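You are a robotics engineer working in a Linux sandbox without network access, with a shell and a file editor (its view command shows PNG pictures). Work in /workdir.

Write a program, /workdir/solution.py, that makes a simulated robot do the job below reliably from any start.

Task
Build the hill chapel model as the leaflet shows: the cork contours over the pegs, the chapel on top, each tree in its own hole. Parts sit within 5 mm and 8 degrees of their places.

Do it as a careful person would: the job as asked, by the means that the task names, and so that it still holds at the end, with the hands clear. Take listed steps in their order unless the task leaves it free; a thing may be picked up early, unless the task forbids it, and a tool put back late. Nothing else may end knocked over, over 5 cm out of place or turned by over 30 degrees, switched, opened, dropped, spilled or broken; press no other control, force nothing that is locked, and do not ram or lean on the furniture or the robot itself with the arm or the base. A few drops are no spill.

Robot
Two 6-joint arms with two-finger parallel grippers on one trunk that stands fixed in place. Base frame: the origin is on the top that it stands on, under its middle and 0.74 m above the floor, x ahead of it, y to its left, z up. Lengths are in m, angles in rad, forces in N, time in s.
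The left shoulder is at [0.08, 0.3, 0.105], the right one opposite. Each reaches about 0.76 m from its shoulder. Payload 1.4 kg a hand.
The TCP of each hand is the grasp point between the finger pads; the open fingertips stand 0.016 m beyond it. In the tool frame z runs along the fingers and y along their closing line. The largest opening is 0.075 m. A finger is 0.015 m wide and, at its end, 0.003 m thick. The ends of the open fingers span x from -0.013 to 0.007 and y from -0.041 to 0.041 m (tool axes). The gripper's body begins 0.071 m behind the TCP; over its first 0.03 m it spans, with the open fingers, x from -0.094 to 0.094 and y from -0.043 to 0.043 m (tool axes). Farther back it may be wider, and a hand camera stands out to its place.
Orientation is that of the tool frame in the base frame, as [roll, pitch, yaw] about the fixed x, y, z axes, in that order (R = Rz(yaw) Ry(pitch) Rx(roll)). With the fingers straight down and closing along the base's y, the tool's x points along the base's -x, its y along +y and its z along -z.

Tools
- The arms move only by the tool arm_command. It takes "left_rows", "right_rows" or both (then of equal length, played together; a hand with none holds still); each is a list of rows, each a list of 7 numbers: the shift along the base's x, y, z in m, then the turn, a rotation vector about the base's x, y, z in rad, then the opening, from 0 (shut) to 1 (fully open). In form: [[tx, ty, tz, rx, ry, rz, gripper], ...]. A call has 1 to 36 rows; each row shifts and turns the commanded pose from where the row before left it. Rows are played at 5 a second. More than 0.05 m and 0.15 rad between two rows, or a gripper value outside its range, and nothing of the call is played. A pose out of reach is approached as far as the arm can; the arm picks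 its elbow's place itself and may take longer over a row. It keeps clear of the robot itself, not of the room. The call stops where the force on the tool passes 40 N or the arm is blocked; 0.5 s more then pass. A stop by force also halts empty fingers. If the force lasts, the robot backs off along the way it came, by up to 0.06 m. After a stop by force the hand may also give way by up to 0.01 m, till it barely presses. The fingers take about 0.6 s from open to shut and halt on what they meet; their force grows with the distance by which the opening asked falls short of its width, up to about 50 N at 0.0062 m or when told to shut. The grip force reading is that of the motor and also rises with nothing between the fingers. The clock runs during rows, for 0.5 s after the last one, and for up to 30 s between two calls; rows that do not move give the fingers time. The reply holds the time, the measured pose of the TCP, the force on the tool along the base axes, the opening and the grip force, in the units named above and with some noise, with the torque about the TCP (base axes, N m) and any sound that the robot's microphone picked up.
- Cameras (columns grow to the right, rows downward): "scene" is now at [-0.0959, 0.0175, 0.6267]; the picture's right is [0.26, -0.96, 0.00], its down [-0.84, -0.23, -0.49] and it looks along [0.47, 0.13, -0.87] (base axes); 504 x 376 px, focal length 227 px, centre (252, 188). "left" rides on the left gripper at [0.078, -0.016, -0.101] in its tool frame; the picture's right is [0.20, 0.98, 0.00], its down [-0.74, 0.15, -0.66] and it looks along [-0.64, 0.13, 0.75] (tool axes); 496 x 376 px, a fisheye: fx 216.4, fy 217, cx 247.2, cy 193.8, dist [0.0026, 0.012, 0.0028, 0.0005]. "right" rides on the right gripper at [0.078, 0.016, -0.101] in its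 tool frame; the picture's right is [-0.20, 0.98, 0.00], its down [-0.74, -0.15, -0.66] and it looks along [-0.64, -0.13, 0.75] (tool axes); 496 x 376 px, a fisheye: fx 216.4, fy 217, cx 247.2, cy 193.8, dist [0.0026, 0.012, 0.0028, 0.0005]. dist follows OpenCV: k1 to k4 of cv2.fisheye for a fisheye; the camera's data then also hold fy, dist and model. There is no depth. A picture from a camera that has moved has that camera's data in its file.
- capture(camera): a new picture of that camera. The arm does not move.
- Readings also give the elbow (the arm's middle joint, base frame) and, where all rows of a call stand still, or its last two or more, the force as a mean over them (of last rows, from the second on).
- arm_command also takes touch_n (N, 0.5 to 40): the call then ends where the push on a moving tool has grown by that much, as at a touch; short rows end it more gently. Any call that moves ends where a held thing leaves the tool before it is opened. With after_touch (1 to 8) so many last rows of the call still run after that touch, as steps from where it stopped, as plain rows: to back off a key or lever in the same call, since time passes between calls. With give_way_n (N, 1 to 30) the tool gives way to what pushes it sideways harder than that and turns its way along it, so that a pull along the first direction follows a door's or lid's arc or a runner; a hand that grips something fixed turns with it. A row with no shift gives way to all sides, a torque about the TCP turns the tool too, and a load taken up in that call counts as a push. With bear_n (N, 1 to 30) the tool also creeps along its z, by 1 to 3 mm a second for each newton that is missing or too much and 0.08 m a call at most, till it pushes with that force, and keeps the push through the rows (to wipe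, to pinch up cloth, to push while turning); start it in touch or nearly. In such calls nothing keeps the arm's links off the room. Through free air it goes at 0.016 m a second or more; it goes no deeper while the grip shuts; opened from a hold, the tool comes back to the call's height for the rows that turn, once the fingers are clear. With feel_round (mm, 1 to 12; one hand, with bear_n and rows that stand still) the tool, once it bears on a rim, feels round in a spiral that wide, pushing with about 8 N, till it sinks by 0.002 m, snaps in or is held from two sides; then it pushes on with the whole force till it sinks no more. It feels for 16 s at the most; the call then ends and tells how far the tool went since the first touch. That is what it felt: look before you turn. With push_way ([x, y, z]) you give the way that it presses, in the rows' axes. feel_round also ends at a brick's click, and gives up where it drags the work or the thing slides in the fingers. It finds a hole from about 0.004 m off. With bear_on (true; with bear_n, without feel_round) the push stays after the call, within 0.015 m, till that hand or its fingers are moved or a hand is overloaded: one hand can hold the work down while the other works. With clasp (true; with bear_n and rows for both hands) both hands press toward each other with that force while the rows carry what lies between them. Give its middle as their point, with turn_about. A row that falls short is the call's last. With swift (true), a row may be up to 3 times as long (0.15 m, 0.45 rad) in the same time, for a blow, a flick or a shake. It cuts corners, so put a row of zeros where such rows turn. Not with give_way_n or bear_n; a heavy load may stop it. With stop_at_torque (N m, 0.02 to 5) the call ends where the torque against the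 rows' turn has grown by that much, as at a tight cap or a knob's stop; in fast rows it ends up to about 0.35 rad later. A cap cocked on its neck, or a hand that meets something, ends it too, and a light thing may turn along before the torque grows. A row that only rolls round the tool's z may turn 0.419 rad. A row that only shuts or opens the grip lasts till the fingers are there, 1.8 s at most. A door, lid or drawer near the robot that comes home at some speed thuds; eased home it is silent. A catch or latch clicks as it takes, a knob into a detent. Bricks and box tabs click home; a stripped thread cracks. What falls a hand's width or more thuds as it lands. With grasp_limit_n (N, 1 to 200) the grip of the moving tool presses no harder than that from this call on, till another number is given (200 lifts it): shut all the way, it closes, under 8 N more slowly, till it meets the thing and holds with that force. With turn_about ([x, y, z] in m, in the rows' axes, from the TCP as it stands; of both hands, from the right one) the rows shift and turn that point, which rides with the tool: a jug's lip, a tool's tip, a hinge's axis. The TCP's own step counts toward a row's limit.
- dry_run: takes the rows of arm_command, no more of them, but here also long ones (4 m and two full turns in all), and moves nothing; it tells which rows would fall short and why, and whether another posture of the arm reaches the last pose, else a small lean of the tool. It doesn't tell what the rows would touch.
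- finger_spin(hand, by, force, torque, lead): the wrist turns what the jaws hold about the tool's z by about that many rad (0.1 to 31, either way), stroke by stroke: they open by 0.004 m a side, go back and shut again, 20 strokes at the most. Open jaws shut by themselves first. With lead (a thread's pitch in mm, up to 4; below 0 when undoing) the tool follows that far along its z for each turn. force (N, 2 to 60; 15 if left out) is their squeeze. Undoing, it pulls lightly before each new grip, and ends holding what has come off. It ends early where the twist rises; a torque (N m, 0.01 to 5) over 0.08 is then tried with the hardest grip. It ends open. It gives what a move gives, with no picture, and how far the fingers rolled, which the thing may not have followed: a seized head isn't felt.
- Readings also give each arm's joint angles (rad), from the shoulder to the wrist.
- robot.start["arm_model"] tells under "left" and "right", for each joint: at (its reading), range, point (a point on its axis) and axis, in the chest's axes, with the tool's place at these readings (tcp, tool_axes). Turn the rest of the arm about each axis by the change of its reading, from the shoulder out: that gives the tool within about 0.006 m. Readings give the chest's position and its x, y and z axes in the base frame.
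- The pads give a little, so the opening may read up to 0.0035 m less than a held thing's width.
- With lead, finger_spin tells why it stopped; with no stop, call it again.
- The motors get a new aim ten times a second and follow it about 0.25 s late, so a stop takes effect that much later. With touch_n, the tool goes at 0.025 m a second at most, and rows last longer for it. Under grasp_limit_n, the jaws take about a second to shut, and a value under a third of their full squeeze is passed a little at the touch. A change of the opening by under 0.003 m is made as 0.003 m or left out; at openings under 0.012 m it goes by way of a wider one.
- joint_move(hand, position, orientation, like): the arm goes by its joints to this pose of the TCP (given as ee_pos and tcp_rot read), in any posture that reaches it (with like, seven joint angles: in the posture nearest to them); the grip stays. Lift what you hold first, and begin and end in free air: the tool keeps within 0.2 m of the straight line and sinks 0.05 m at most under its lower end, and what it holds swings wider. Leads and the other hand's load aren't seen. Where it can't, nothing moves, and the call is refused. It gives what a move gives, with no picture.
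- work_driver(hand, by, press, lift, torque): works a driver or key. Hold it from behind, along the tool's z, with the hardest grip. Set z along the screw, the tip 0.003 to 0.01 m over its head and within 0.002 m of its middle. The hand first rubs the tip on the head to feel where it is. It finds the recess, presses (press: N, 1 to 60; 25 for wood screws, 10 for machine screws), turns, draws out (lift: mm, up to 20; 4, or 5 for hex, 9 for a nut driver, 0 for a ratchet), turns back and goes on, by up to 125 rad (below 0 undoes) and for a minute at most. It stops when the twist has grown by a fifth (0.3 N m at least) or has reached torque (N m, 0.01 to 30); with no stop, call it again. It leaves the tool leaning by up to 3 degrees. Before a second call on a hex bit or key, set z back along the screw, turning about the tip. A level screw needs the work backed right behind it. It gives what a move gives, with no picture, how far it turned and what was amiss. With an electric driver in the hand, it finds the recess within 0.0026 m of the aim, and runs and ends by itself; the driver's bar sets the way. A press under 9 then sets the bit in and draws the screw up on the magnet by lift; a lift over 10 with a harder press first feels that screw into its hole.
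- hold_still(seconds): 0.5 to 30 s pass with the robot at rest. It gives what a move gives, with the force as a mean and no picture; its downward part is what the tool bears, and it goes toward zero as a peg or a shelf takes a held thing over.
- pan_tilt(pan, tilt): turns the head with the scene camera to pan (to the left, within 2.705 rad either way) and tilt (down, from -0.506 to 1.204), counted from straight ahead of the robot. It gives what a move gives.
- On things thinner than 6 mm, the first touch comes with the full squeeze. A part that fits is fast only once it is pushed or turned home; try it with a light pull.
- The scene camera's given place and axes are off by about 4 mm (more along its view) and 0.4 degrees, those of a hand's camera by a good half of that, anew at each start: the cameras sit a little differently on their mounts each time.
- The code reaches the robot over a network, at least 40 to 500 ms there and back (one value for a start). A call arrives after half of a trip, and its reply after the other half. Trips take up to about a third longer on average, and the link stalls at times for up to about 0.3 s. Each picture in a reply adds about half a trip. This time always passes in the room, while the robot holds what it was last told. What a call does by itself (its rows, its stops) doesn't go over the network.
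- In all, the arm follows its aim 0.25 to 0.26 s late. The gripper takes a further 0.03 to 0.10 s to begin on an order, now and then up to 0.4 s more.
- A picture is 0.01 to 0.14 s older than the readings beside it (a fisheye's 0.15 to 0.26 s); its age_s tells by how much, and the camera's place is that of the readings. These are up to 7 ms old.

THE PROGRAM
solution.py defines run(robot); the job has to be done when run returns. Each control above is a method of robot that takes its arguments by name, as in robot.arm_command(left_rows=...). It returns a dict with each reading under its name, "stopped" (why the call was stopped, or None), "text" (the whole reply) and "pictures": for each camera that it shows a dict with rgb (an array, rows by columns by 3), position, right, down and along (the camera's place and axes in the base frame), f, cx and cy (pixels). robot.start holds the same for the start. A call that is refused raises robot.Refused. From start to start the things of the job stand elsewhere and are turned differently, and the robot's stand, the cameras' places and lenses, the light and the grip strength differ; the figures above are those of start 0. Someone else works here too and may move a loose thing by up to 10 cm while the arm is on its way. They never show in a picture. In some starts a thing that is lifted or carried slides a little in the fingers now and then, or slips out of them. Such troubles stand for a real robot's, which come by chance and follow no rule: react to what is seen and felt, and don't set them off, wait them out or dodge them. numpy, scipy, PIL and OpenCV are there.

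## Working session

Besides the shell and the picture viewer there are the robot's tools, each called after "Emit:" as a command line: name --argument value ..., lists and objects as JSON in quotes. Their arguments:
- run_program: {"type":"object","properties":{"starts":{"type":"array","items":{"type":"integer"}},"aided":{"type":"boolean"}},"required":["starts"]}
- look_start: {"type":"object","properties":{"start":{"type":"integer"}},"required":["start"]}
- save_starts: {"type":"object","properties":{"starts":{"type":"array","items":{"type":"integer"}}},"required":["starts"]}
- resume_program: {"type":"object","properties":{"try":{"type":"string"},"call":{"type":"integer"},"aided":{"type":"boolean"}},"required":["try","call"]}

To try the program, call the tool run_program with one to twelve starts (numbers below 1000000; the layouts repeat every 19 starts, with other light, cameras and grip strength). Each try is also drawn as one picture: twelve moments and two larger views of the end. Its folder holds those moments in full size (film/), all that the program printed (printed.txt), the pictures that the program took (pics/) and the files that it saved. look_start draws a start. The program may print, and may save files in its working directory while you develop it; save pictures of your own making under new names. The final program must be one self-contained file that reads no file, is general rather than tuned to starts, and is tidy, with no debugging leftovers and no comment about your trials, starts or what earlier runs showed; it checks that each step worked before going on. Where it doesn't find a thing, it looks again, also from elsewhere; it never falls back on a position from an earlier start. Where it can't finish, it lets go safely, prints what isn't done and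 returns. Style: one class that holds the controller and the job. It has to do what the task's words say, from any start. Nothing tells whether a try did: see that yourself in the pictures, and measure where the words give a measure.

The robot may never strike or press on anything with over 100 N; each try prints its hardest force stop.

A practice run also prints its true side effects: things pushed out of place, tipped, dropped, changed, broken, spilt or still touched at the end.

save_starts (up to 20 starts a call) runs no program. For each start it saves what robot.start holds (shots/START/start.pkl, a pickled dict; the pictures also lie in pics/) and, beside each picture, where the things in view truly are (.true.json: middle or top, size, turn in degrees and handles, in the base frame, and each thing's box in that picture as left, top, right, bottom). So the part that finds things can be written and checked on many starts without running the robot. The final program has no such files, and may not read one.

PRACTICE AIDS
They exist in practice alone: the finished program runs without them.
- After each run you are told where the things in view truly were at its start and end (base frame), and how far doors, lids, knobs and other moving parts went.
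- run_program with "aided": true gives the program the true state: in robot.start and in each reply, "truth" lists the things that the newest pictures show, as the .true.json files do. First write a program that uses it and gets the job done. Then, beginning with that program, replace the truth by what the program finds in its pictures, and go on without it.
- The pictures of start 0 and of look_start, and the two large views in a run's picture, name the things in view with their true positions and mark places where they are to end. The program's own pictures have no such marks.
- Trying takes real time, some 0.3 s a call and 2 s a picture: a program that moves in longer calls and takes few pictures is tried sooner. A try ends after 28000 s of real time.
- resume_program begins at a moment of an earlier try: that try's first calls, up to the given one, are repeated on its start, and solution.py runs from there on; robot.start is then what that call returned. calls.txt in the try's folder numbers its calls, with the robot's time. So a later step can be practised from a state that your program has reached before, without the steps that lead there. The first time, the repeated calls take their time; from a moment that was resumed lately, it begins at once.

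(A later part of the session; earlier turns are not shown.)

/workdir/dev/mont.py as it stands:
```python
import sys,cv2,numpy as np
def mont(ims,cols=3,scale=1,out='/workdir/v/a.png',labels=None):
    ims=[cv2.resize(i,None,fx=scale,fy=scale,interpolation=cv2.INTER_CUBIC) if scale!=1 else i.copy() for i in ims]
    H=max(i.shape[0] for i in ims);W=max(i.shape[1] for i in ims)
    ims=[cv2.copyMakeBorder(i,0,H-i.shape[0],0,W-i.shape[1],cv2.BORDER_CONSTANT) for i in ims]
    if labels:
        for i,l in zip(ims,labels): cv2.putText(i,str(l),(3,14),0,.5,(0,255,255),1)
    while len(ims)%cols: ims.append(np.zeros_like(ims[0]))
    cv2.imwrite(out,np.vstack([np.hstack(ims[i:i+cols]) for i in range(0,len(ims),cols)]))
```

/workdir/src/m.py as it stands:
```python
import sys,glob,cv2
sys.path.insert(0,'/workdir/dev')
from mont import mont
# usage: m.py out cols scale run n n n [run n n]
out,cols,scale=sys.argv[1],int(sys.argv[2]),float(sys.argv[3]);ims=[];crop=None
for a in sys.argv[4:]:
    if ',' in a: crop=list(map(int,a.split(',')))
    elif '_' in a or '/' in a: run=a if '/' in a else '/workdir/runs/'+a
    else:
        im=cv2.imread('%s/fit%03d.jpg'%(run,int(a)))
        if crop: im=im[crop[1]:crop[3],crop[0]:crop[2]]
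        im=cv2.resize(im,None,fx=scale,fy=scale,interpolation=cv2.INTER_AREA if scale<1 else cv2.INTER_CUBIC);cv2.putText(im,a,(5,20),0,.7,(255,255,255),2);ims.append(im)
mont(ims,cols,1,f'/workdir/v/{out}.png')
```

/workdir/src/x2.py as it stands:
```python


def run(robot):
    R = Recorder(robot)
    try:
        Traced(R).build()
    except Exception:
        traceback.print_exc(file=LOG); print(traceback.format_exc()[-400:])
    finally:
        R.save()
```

View /workdir/runs/013_start0/film.png

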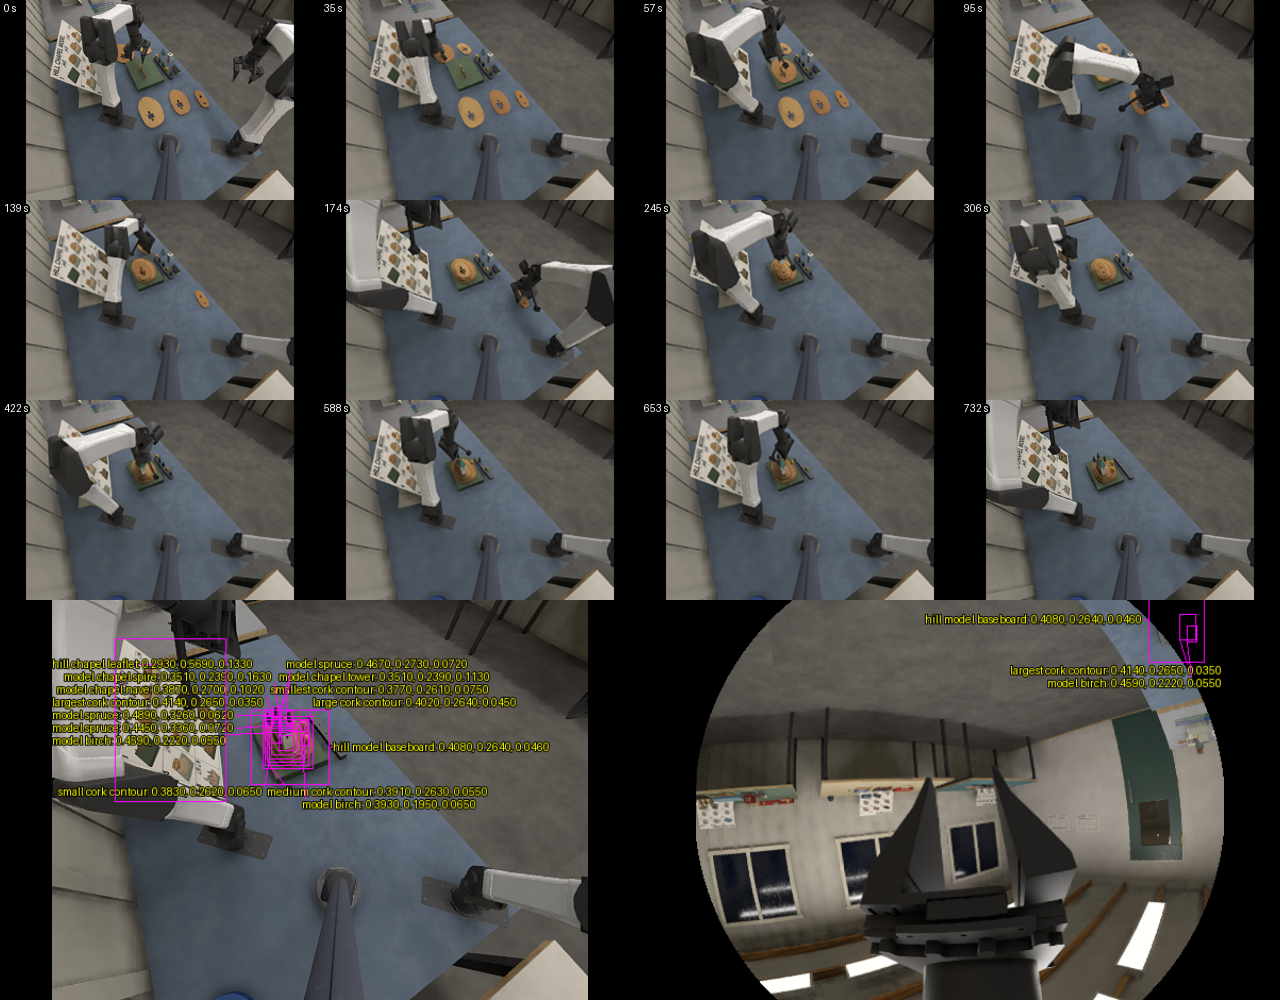

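```bash
cd /workdir/runs; awk '$1>=155 && $1<=175' 013_start0/log.txt | cut -c1-190; echo; awk '$1>=293 && $1<=336' 013_start0/log.txt | cut -c1-190; cd ../src; python3 m.py c10 3 0.75 013_start0 200,100,800,560 164 234 298 310 326 336
```

```text
155   245       look 0.81 nave 65/125 | upd -1.9 0.6 0.8 0.4 -0.2 0.3
155   245     lower left
156   248       glide -0.9 -0.5 1.1 -0.1 -0.1 0.1 F [ 1. -1.  1.] open 31.8
157   248       look 0.77 small 73/124 nave 69/123 | upd -0.3 -0.0 0.4 0.1 -0.0 -0.0 | off -0.9 -0.9 19.3 -0.2 -0.2 0.2
158   250       settle -0.9 -0.9 4.3 -0.2 -0.2 0.2 => 0.4 -0.4 0.0 0.2 0.5 0.3 n 1 F [-2.  0.  2.]
159   250       look 0.78 small 79/134 nave 65/122 | upd -0.1 0.0 0.1 0.0 -0.0 -0.0 | off 0.1 0.1 14.5 0.3 0.4 0.3
159   250       settle 0.1 0.1 0.0 0.3 0.4 0.3 => 0.1 0.1 0.0 0.3 0.4 0.3 n 0 F 0
160   251       settle 0.1 0.1 6.5 0.3 0.4 0.3 => 2.2 0.8 2.2 0.4 -0.3 0.4 n 1 F [3. 0. 2.]
161   252       glide 1.9 1.7 2.3 0.6 -0.7 0.2 F [ 2. -2.  2.] open 31.8
163   255       shove 4 2.1 1.9 0.4 0.3 -0.7 0.2 F [0. 0. 5.]
164   255       look 0.77 nave 60/111 | upd -0.2 0.1 0.2 0.1 -0.1 0.0 | off 2.3 1.9 -0.2 0.2 -0.8 0.1
165   257       glide -0.8 0.4 -1.2 0.1 -0.0 -0.0 F [ 0.  0. -3.] open 31.8
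166   258       glide -0.7 1.1 -0.8 0.0 -0.1 0.0 F [-2.  2. -1.] open 31.8
167   258       look 0.75 small 72/125 nave 61/132 | upd -0.0 -0.0 0.0 0.0 -0.0 -0.0 | off -0.6 1.4 18.0 0.0 -0.3 0.2
168   260       settle -0.6 1.4 3.0 0.0 -0.3 0.2 => -0.2 0.2 -0.3 -0.2 0.4 0.0 n 1 F [-2.  1. -0.]
169   260       look 0.78 nave 62/132 | upd -0.1 0.0 0.0 -0.0 -0.0 0.0 | off -0.5 0.1 14.3 -0.2 0.4 0.0
169   260       settle -0.5 0.1 -0.2 -0.2 0.4 0.0 => -0.5 0.1 -0.2 -0.2 0.4 0.0 n 0 F 0
170   262       settle -0.5 0.1 6.3 -0.2 0.4 0.0 => 1.2 -0.1 4.1 -0.2 -0.1 0.1 n 1 F [ 1. -2.  3.]
171   263       glide 2.3 1.8 2.2 0.4 -0.5 0.3 F [1. 1. 1.] open 31.8
173   266       shove 4 2.4 2.0 0.4 0.3 -0.6 0.4 F [0. 1. 4.]
174   266       look 0.77 baseboard 81/143 spire 18/32 nave 60/111 | upd -0.1 -0.0 0.1 0.0 0.0 0.0 | off 2.4 2.1 -0.2 0.3 -0.6 0.2
175   268       glide 0.9 -0.2 -1.1 0.1 0.1 -0.1 F [-0.  0. -2.] open 31.8

293   435     travel left True [-36.8  26.5  74.8  69.9  24.8 -67. ] err [-1.  -8.3  4.8 -3.5  8.4 -2.7]
294   435     look 0.78 rack 42/87 spruce 1 30/39 nave 13/41 | upd -1.0 1.1 0.1 -0.1 -0.1 -0.1
295   438     glide -2.5 -2.5 1.4 -0.1 -0.2 0.2 F [-0. -1.  2.] open 35.2
296   438     look 0.77 spruce 1 45/53 nave 22/42 | upd 0.0 0.1 -0.4 -0.0 0.0 0.0
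297   439     settle -2.3 -2.4 1.1 -0.1 -0.2 0.2 => -0.8 1.0 -1.1 0.3 0.2 0.4 n 1 F [-2.  1.  1.]
298   441     glide 0.6 -0.3 0.7 0.0 -0.1 0.2 F [ 0. -0.  1.] open 35.2
298   441     settle 0.6 -0.3 0.7 0.0 -0.1 0.2 => 0.6 -0.3 0.7 0.0 -0.1 0.2 n 0 F [ 0. -0.  1.]
301   445     glide 1.1 3.8 -0.2 0.3 0.3 0.1 F [-3.  3. -4.] open 36.2
302   445     look 0.81 spruce 1 33/39 nave 11/41 | upd 1.2 0.3 -3.0 0.1 1.7 -0.7
302   445   take -> False
302   445   plan left at [-4.9  0.  35.6] z [ 0.3  0.  -0.9] spot None
302   445   take left spruce 1
303   451     travel left True [-32.5  23.7  77.6  63.7  11.  -34.5] err [ -0.8   3.7  -0.8 -12.1   4.    1.2]
304   451     look 0.82 spruce 1 43/43 nave 19/42 | upd 0.0 1.3 1.2 -0.0 1.0 0.1
305   453     glide 0.4 -0.0 -0.0 0.0 -0.2 0.0 F [-1.  0.  1.] open 36.2
306   453     look 0.84 spruce 1 53/55 nave 4/33 | upd 0.3 0.1 -0.4 -0.1 0.3 0.5
306   453     settle 0.8 0.0 -0.3 -0.2 -0.5 0.4 => 0.8 0.0 -0.3 -0.2 -0.5 0.4 n 0 F 0
307   455     glide 0.6 -0.4 0.1 -0.2 -0.2 0.0 F [ 1. -1.  1.] open 36.2
307   455     settle 0.6 -0.4 0.1 -0.2 -0.2 0.0 => 0.6 -0.4 0.1 -0.2 -0.2 0.0 n 0 F [ 1. -1.  1.]
309   458     glide 1.8 2.3 -0.8 0.1 0.1 0.0 F [-0.  1. -2.] open 18.7
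309   458   put left spruce at (0.139, -0.025)
309   458     carry left
310   463       travel left True [  0.2  28.7  66.3  71.7  14.9 -41.5] err [-3.4 -6.1 10.4 -1.7  1.2 -0.8]
311   463       look 0.90 spruce 1 50/57 | upd -1.9 -0.8 -2.1 1.0 -7.4 -0.6
311   463     lower left
312   465       glide -0.6 -2.6 2.3 0.1 0.1 -0.3 F [-9. -2. -3.] open 18.7
313   465       look 0.80 spruce 1 50/58 nave 22/106 | upd 0.4 -0.1 -1.0 -0.1 -0.6 0.0 | off -1.1 -3.8 20.3 0.5 -0.4 -0.0
314   467       settle -1.1 -3.8 7.3 0.5 -0.4 -0.4 => 0.1 -0.2 0.4 -0.2 0.1 4.2 n 1 F [-8. -0. -3.]
315   467       look 0.77 spruce 1 45/57 nave 23/102 | upd 0.4 -0.0 -0.4 -0.0 0.1 -0.1 | off 0.1 -0.8 14.1 -0.3 0.1 0.0
319   472       settle 0.1 -0.8 1.6 -0.3 0.1 4.2 => -0.7 -0.4 0.4 -0.0 0.5 7.4 n 4 F [-2. -0. -1.]
320   473       settle -0.7 -0.4 6.9 -0.0 0.5 7.4 => -0.9 -0.7 2.0 -0.1 0.6 7.0 n 1 F [-1.  0.  0.]
321   474       glide -1.3 -0.5 7.3 -0.3 -0.3 0.4 F [5. 0. 2.] open 18.7
323   477       shove 4 -1.2 -0.4 4.5 -0.3 -0.4 0.1 F [ 0. -1.  5.]
325   480       shove 8 -1.5 -0.2 4.2 -0.2 -0.1 0.3 F [-4.  1.  8.]
326   480       look 0.80 spruce 1 37/47 nave 30/97 | upd 0.8 0.0 -0.3 -0.2 1.0 0.1 | off -1.7 -1.5 3.8 -0.8 0.7 0.0
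327   482       glide -1.7 -0.7 5.2 -0.6 -0.1 0.2 F [ 4. -0.  2.] open 18.7
329   484       shove 5 -1.6 -0.2 3.8 -0.5 -0.1 0.0 F [-2. -1.  6.]
331   487       shove 10 -1.8 -0.6 3.7 -0.5 -0.0 0.1 F [-3. -0. 12.]
333   491       shove 15 -1.6 -0.6 3.7 -0.4 -0.1 0.3 F [ 0. -0. 16.]
335   494     glide -0.4 2.8 2.9 -0.0 -0.3 0.4 F [-6.  1. -3.] open 28.6
336   494     look 0.90 spruce 1 35/38 | upd 0.5 0.6 -0.4 0.3 0.5 -0.1 | off -0.4 -0.1 0.5 -0.6 0.1 0.0
336   494 mount birch 2 birch at (0.049, -0.086)
336   494   plan left at [-5.3  0.  38.2] z [ 0.4  0.  -0.9] spot None
336   494   take left birch 2[ WARN:0@0.024] global loadsave.cpp:275 findDecoder imread_('/workdir/runs/013_start0/fit298.jpg'): can't open/read file: check file path/integrity
Traceback (most recent call last):
  File "/workdir/src/m.py", line 11, in <module>
    if crop: im=im[crop[1]:crop[3],crop[0]:crop[2]]
                ~~^^^^^^^^^^^^^^^^^^^^^^^^^^^^^^^^^
TypeError: 'NoneType' object is not subscriptable
```

View /workdir/v/c10.png

```text
The path /workdir/v/c10.png does not exist. Please provide a valid path.
```

```bash
cd /workdir/src; ls -la; wc -l [a-f]_*.py dbg.py x2.py tools.py t_fake.py; cat a_geom.py
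```

```text
total 188
drwxr-xr-x  2 agent agent  4096 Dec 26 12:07 .
drwxr-xr-x 11 agent agent  4096 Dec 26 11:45 ..
-rw-r--r--  1 agent agent 14546 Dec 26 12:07 a_geom.py
-rw-r--r--  1 agent agent 15732 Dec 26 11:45 b_see.py
-rw-r--r--  1 agent agent  4999 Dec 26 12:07 c_parts.py
-rw-r--r--  1 agent agent 13067 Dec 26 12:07 d_class.py
-rw-r--r--  1 agent agent  5517 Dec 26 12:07 dbg.py
-rw-r--r--  1 agent agent  9287 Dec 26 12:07 e_move.py
-rw-r--r--  1 agent agent  8410 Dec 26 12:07 e_plan.py
-rw-r--r--  1 agent agent   380 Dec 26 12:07 ed.py
-rw-r--r--  1 agent agent 14738 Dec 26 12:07 f_job.py
-rw-r--r--  1 agent agent   682 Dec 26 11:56 m.py
-rwxr-xr-x  1 agent agent   121 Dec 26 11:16 mk.sh
-rw-r--r--  1 agent agent   313 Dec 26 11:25 t1.py
-rw-r--r--  1 agent agent  1563 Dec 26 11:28 t2.py
-rw-r--r--  1 agent agent  1189 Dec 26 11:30 t3.py
-rw-r--r--  1 agent agent   899 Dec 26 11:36 t4.py
-rw-r--r--  1 agent agent   557 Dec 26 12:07 t5.py
-rw-r--r--  1 agent agent  1174 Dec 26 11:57 t6.py
-rw-r--r--  1 agent agent  1967 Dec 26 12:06 t7.py
-rw-r--r--  1 agent agent   740 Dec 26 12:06 t8.py
-rw-r--r--  1 agent agent  4312 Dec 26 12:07 t_fake.py
-rw-r--r--  1 agent agent   654 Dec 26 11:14 t_scene.py
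-rw-r--r--  1 agent agent  4567 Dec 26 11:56 tools.py
-rw-r--r--  1 agent agent  1284 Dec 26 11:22 x1.py
-rw-r--r--  1 agent agent   205 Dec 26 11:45 x2.py
-rw-r--r--  1 agent agent  1674 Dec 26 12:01 x3.py
  285 a_geom.py
  280 b_see.py
  106 c_parts.py
  219 d_class.py
  152 e_move.py
  133 e_plan.py
  282 f_job.py
  117 dbg.py
   10 x2.py
   85 tools.py
   65 t_fake.py
 1734 total
"""Build the hill chapel model: contours over the pegs, the chapel on top, trees in their holes.

The edges of modelled shapes are matched in every picture, and one Kalman filter turns them into the
poses of all things and the errors of the arms and cameras. Each part is then planned, picked, lined
up by sight, pushed home and checked. Lengths are in m, angles in rad; poses are 4 x 4 matrices.
"""
from itertools import permutations, product
from types import SimpleNamespace as Record

import cv2
import numpy as np
from scipy.spatial import ConvexHull
from scipy.spatial.transform import Rotation

# ---------------------------------------------------------------------------------- rigid motions

X, Y, Z = np.eye(3)
norm = np.linalg.norm


def pose(rotation=np.eye(3), position=(0, 0, 0)):
    T = np.zeros(np.broadcast_shapes(np.shape(rotation)[:-2], np.shape(position)[:-1]) + (4, 4))
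    T[..., :3, :3], T[..., :3, 3], T[..., 3, 3] = rotation, position, 1
    return T


def shift(x=0.0, y=0.0, z=0.0):
    return pose(position=np.stack(np.broadcast_arrays(x, y, z), -1))


def skew(v):
    return np.cross(np.eye(3), v)


def spin(axis, angle):
    """Turn(s) about a unit axis through the origin."""
    angle, K = np.asarray(angle, float)[..., None, None], skew(axis)
    return pose(np.eye(3) + np.sin(angle) * K + (1 - np.cos(angle)) * (K @ K))


def inverse(T):
    back = np.swapaxes(T[..., :3, :3], -1, -2)
    return pose(back, -(back @ T[..., :3, 3:])[..., 0])


def apply(T, points):
    return points @ np.swapaxes(T[..., :3, :3], -1, -2) + T[..., None, :3, 3]


def nudged(T, step):
    """T shifted by step[:3] and turned about its own origin by the rotation vector step[3:6]."""
    return pose(cv2.Rodrigues(np.asarray(step[3:6], float))[0] @ T[:3, :3], T[:3, 3] + step[:3])


def between(A, B):
    """The step with which nudged takes A to B."""
    return np.r_[B[:3, 3] - A[:3, 3], Rotation.from_matrix(B[:3, :3] @ A[:3, :3].T).as_rotvec()]


def lever(axes, point):
    """Turns a step along the given axes about a point into a twist about the base's origin."""
    return np.block([[axes, skew(point) @ axes], [np.zeros((3, 3)), axes]])


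# ------------------------------------------------------------------------------------------- arms

SIDES = {"left": 1, "right": -1}
JOINTS = [((0, 0, 0), Z), ((0.02, 0, 0.105), Y), ((0, 0, 0.264), Y), ((0.245, 0, 0.06), Y),
          ((0.074, 0, 0), Z), ((0, 0, 0), X)]
FLANGE = spin(Y, np.pi / 2) @ shift(0.044, 0, 0.1663)
LOWEST = np.array([-1.9, -0.35, 0.45, -1.52, -1.52, -2.04])
HIGHEST = np.array([1.9, 2.04, 3.04, 1.52, 1.52, 2.04])
MASSES = [(1, (0, 0, 0.132), 1.47), (2, (0.12, 0, 0.03), 0.98), (3, (0, 0, 0), 0.47),
          (4, (0, 0, 0), 0.4), (6, (-0.04, 0, -0.09), 0.7)]
FINGERS_DOWN = pose(np.diag([-1.0, 1.0, -1.0]))
FULL_OPENING = 0.075


def links(q):
    """Poses of the six links and of the tool in the frame of the arm's foot."""
    T, frames = np.eye(4), []
    for (offset, axis), angle in zip(JOINTS, np.moveaxis(q - [0, 0, np.pi / 2, 0, 0, 0], -1, 0)):
        T = T @ shift(*offset) @ spin(axis, angle)
        frames.append(T)
    return np.stack(frames + [T @ FLANGE], -3)


def joint_angles(T):
    """Joint angles for tool poses in the foot's frame; too far a pose gives too straight an elbow."""
    wrist = T @ inverse(FLANGE)
    x, y, z = np.moveaxis(wrist[..., :3, 3], -1, 0)
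    yaw = np.arctan2(y, x)
    M = spin(Z, -yaw) @ wrist
    pitch = np.arctan2(-M[..., 2, 0], M[..., 0, 0])
    out, up = np.hypot(x, y) - 0.02 - 0.074 * np.cos(pitch), z - 0.105 + 0.074 * np.sin(pitch)
    upper, fore, kink = 0.264, np.hypot(0.245, 0.06), np.arctan2(0.06, 0.245)
    bend = np.arccos(np.clip((out ** 2 + up ** 2 - upper ** 2 - fore ** 2) / (2 * upper * fore), -1, 1))
    shoulder = np.arctan2(out, up) - np.arctan2(fore * np.sin(bend), upper + fore * np.cos(bend))
    elbow = bend + kink
    return np.stack([yaw, shoulder, elbow, pitch - shoulder - elbow + np.pi / 2,
                     np.arcsin(np.clip(M[..., 1, 0], -1, 1)), np.arctan2(-M[..., 1, 2], M[..., 1, 1])], -1)


def leeway(q):
    """How far the joint nearest to its limit is from it."""
    return np.minimum(q - LOWEST, HIGHEST - q).min(-1)


def joint_twists(frames):
    axes = np.array([T[:3, :3] @ axis for T, (_, axis) in zip(frames, JOINTS)])
    return np.hstack([np.cross(frames[:6, :3, 3], axes), axes]).T


def gravity_torques(q):
    frames = links(q)
    twists, torques = joint_twists(frames), np.zeros(6)
    for link, centre, mass in MASSES:
        rise = twists[2] + np.cross(twists[3:].T, apply(frames[link], np.array([centre])))[:, 2]
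        torques[:link + 1] += 9.81 * mass * rise[:link + 1]
    return torques


def friction_lags(q):
    """How far each joint stays behind its aim; it grows with the load."""
    return np.array([4, 2, 4, 7, 6, 5.5]) / 1000 + 0.0013 * abs(gravity_torques(q))


# ----------------------------------------------------------------------------------------- shapes

# Colours of upward faces beside the table's: ln(red / green), ln(blue / green), ln(green).
COLOURS = {"table": (0, 0, 0), "felt": (-0.01, -0.36, 0), "wood": (0.37, -0.62, 0.15),
           "cork": (0.37, -0.54, 0.35), "white": (0.14, -0.19, 0.6), "stone": (0.13, -0.17, 0.1),
           "slate": (0.1, -0.1, -0.25), "copper": (-0.28, -0.23, 0.1), "spruce": (-0.18, -0.42, -0.35),
           "birch": (0.33, -1.05, 0.25), "bark": (0.3, -0.4, -0.4), "dark": (0.1, -0.12, -0.45),
           "grey": (0.1, -0.12, -0.2), "paper": (0.14, -0.17, 0.85)}


def oblong(width, depth, z, x=0.0, y=0.0):
    return np.array([(-1, -1, 0), (1, -1, 0), (1, 1, 0), (-1, 1, 0)]) * (width / 2, depth / 2, 0) + (x, y, z)


def circle(radius, z, x=0.0, y=0.0, corners=16):
    angles = np.linspace(0, 2 * np.pi, corners, endpoint=False)
    return np.c_[x + radius * np.cos(angles), y + radius * np.sin(angles), np.full(corners, z)]


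def along(starts, ends, counts):
    """So many evenly spread points on each segment, and the segment of each."""
    segment = np.repeat(np.arange(len(starts)), counts)
    share = (np.arange(len(segment)) - np.repeat(np.cumsum(counts) - counts, counts) + 0.5) / counts[segment]
    return starts[segment] + (ends - starts)[segment] * share[:, None], segment


def loft(rings, colour="dark", holes=(), smooth=False):
    """A convex piece that is spanned by rings of corners, less its holes."""
    rings = np.array(rings, float)
    corners = rings.reshape(-1, 3)
    planes = ConvexHull(corners).equations
    planes = planes[np.unique(planes.round(5), axis=0, return_index=True)[1]]
    starts, ends = [corners], [np.roll(rings, -1, 1).reshape(-1, 3)]
    if rings.shape[1] == 4:
        starts.append(rings[:-1].reshape(-1, 3))
        ends.append(rings[1:].reshape(-1, 3))
    middle = (corners.min(0) + corners.max(0)) / 2
    return Record(rings=rings, planes=planes, walls=planes[abs(planes[:, 2]) < 0.9], colour=colour,
                  holes=holes, smooth=smooth, starts=np.vstack(starts), ends=np.vstack(ends),
                  middle=middle, radius=norm(corners - middle, axis=1).max())


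def box(xs, ys, zs, colour="dark"):
    return loft([oblong(np.ptp(xs), np.ptp(ys), z, np.mean(xs), np.mean(ys)) for z in zs], colour)


def moved(piece, T):
    return loft(apply(T, piece.rings), piece.colour, [moved(hole, T) for hole in piece.holes], piece.smooth)


def peg(width, depth, bottom, top, x=0.0, taper=0.0028):
    return loft([oblong(width, depth, bottom, x), oblong(width, depth, top - taper, x),
                 oblong(width - 0.0032, depth - 0.0032, top, x)], "wood")


def shape(*pieces, slack=0.00025):
    """A rigid set of pieces. slack: how far its true edges may lie from these; None: don't match them."""
    corners = np.vstack([piece.rings.reshape(-1, 3) for piece in pieces])
    middle = (corners.min(0) + corners.max(0)) / 2
    radius = norm(corners - middle, axis=1).max()
    edged = [part for piece in pieces for part in (piece, *piece.holes)]
    starts, ends = np.vstack([p.starts for p in edged]), np.vstack([p.ends for p in edged])
    counts = norm(ends - starts, axis=1) // np.clip(radius / 12, 0.004, 0.012)
    dots = np.vstack([corners, along(starts, ends, counts.astype(int))[0]])
    return Record(pieces=pieces, corners=corners, dots=dots, middle=middle, radius=radius, slack=slack)


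LAYER, BOARD_TOP, PEG_TOP = 0.01, 0.03, 0.092
SQUARE_PEG, WIDE_PEG, WINDOW = -0.0225, 0.0255, (0.027, 0.032)
TREE_HOLES = {"largest": [("spruce", 0.139, -0.0248), ("birch", 0.0486, -0.0857)],
              "large": [("spruce", 0.1124, 0.0126), ("spruce", 0.0881, -0.0502), ("birch", -0.0183, -0.0614)]}
RACK_ROW = {"spruce 1": -0.094, "birch 1": -0.047, "spruce 2": 0.0, "spruce 3": 0.047, "birch 2": 0.094}
# Each outline is an ellipse (middle, size) whose radius is scaled by a Fourier series (in 1/1000).
OUTLINES = {
    "largest": ((0.04, -0.02), (0.221, 0.148), (1011.6, -21.4, 26.5, -4.2, 1.5, 26, 37.2, -8.8, 0.9, 20.8, -10.1, 0, 1.8)),
    "large": ((0.033, -0.013), (0.193, 0.124), (1023.1, -36, 16.9, -2.1, 2.2, 19.3, 29.8, -22.7, -1.2, 18.3, -8.4, -1.2, 1.3)),
    "medium": ((0.023, -0.007), (0.165, 0.1), (1033.5, -17.7, 0.9, -2.2, 0.7, 14.7, 22.9, -35.4, -0.9, 14.3, -6.2, -0.4, 0.4)),
    "small": ((0.016, -0.003), (0.14, 0.078), (1053, -6.6, 0.6, -0.6, 0.1, 10.2, 15.5, -47, 0.1, 10.2, -4.5, 0.3, 0.3)),
    "smallest": ((0.013, 0.0), (0.12, 0.054), (1053.4, -25.4, 0.7, 1.3, 0.3, 2.8, 7.8, -56.4, -0.4, 8.7, -2.8, -0.2, 0.4))}


def contour_shape(name):
    middle, size, series = OUTLINES[name]
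    angles = np.linspace(0, 2 * np.pi, 48, endpoint=False)
    waves = [np.ones(48)] + [wave(k * angles) for k in range(1, 7) for wave in (np.cos, np.sin)]
    outline = middle + np.c_[np.cos(angles), np.sin(angles)] * size * (np.dot(series, waves) / 2000)[:, None]
    cuts = [(0.0108, 0.0108, SQUARE_PEG), (0.0168, 0.0108, WIDE_PEG)] + [(*WINDOW, 0)] * (name != "smallest")
    holes = [loft([oblong(width, depth, z, x) for z in (0, LAYER)]) for width, depth, x in cuts]
    holes += [loft([circle(0.0028, z, x, y, 10) for z in (0, LAYER)]) for _, x, y in TREE_HOLES.get(name, [])]
    return shape(loft([np.c_[outline, np.full(48, z)] for z in (0, LAYER)], "cork", holes))


def tree_shape(kind, heights, radii):
    """Heights and radii of the crown in mm."""
    crown = [circle(radius / 990, z / 1000) for z, radius in zip(heights, radii)]
    trunk = [circle(0.0025, z) for z in (0, heights[0] / 2000, heights[0] / 1000 + 0.001)]
    return shape(loft(crown, kind, smooth=True), loft(trunk, "bark", smooth=True))


def finger_shape(side):
    """Sections in mm: z, x of the back, x of the front, thickness."""
    sections = [(16, -4, 6, 2.9), (8, -11.8, 6.7, 3.9), (-2, -19.9, 6.6, 5.7), (-12, -26.3, 6.7, 7.4),
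                (-24, -37, 6.8, 12.2), (-36, -52, 6.7, 17.4), (-48, -75, 7, 26), (-60, -94, 7, 26)]
    rings = np.array([[(back, 0, z), (front, 0, z), (front, side * thick, z), (back, side * thick * 0.8, z)]
                      for z, back, front, thick in sections]) / 1000
    return shape(loft(rings[:4]), loft(rings[3:6]), loft(rings[5:]), slack=0.0008)


def hand_shape(side):
    sides = (-0.016 * side - 0.017, -0.016 * side + 0.017)
    camera = [[(x, y, z) for x, z in ((0.091, -0.091), (0.105, -0.108), (0.08, -0.131), (0.066, -0.113))] for y in sides]
    return shape(box((-0.094, 0.008), (-0.044, 0.044), (-0.1, -0.06)), box((-0.08, -0.008), (-0.036, 0.036), (-0.2, -0.1)),
                 loft(camera), box((-0.01, 0.08), sides, (-0.145, -0.118)), slack=None)


SHAPES = {name: contour_shape(name) for name in OUTLINES}
SHAPES.update(
    baseboard=shape(loft([oblong(0.25, 0.176, z, 0.0378, -0.0182) for z in (0, BOARD_TOP)], "felt"),
                    peg(0.01, 0.01, BOARD_TOP, PEG_TOP, SQUARE_PEG), peg(0.016, 0.01, BOARD_TOP, PEG_TOP, WIDE_PEG)),
    nave=shape(loft([oblong(0.065, 0.034, z) for z in (0, 0.026)], "stone"),
               loft([oblong(0.065, 0.034, 0.026), oblong(0.065, 0.0001, 0.044)], "slate")),
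    tower=shape(loft([oblong(0.028, 0.028, z) for z in (0, 0.058)], "white"), peg(0.01, 0.01, 0.058, 0.066, taper=0.0015)),
    spire=shape(loft([oblong(0.028, 0.028, 0), oblong(0.028, 0.028, 0.0109), oblong(0.0017, 0.0017, 0.05)], "copper")),
    spruce=tree_shape("spruce", (24.1, 25.7, 28.5, 32.9, 39.3, 46.1, 52, 58, 64), (4, 9.8, 10, 10, 8, 6.2, 4.7, 2.8, 0.7)),
    birch=tree_shape("birch", (21.8, 23.5, 27.4, 33.6, 39.8, 44.4, 48, 50), (3.9, 9.2, 10.6, 11.1, 11, 9.3, 7, 3.4)),
    rack=shape(box((-0.1104, 0.1104), (-0.013, 0.013), (0, 0.02), "grey")),
    leaflet=shape(loft([oblong(0.424, 0.19, 0, 0, -0.003), oblong(0.424, 0.002, 0.265, 0, 0.052)], "paper"), slack=0.004))
FINGERS = {side: finger_shape(side) for side in (1, -1)}
HANDS = {side: hand_shape(side) for side in (1, -1)}
LINK_SHAPES = [shape(box((-0.042, 0.058), (-0.045, 0.045), (0, 0.14)), slack=None),
               shape(box((-0.035, 0.035), (-0.04, 0.04), (0, 0.2)), box((-0.042, 0.042), (-0.052, 0.052), (0.17, 0.31)), slack=None),
               shape(box((0, 0.28), (-0.036, 0.036), (0.02, 0.095)), slack=None),
               shape(box((0, 0.105), (-0.036, 0.036), (-0.04, 0.07)), slack=None)]
STAND = shape(loft([circle(0.05, 0), circle(0.05, 0.02)]), loft([oblong(0.046, 0.046, 0), oblong(0.04, 0.04, 0.5, -0.11)]),
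              *[box((0.02, 0.1), (y - 0.105, y + 0.105), (0, 0.004)) for y in (-0.3, 0.3)], slack=None)


def distance(body, points):
    """A lower bound of how far points in a shape's frame lie outside it."""
    nearest = np.full(points.shape[:-1], np.inf)
    for piece in body.pieces:
        outside = (points @ piece.planes[:, :3].T + piece.planes[:, 3]).max(-1)
        for hole in piece.holes:
            outside = np.maximum(outside, -(points @ hole.walls[:, :3].T + hole.walls[:, 3]).max(-1))
        nearest = np.minimum(nearest, outside)
    return nearest


def gap(a, poses_a, b, poses_b, enough):
    """The gap between two shapes for each pair of their poses, up to enough."""
    relative = inverse(poses_b) @ poses_a
    gaps = np.full(len(relative), enough)
    near = np.flatnonzero(distance(b, apply(relative, a.middle[None])[:, 0]) < a.radius + enough)
    for one, other, T in ((a, b, relative[near]), (b, a, inverse(relative[near]))) if len(near) else ():
        dots = apply(T, one.dots)
        close = ((dots > other.corners.min(0) - enough) & (dots < other.corners.max(0) + enough)).all(-1)
        np.minimum.at(gaps, near[np.nonzero(close)[0]], distance(other, dots[close]))
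    return gaps
```

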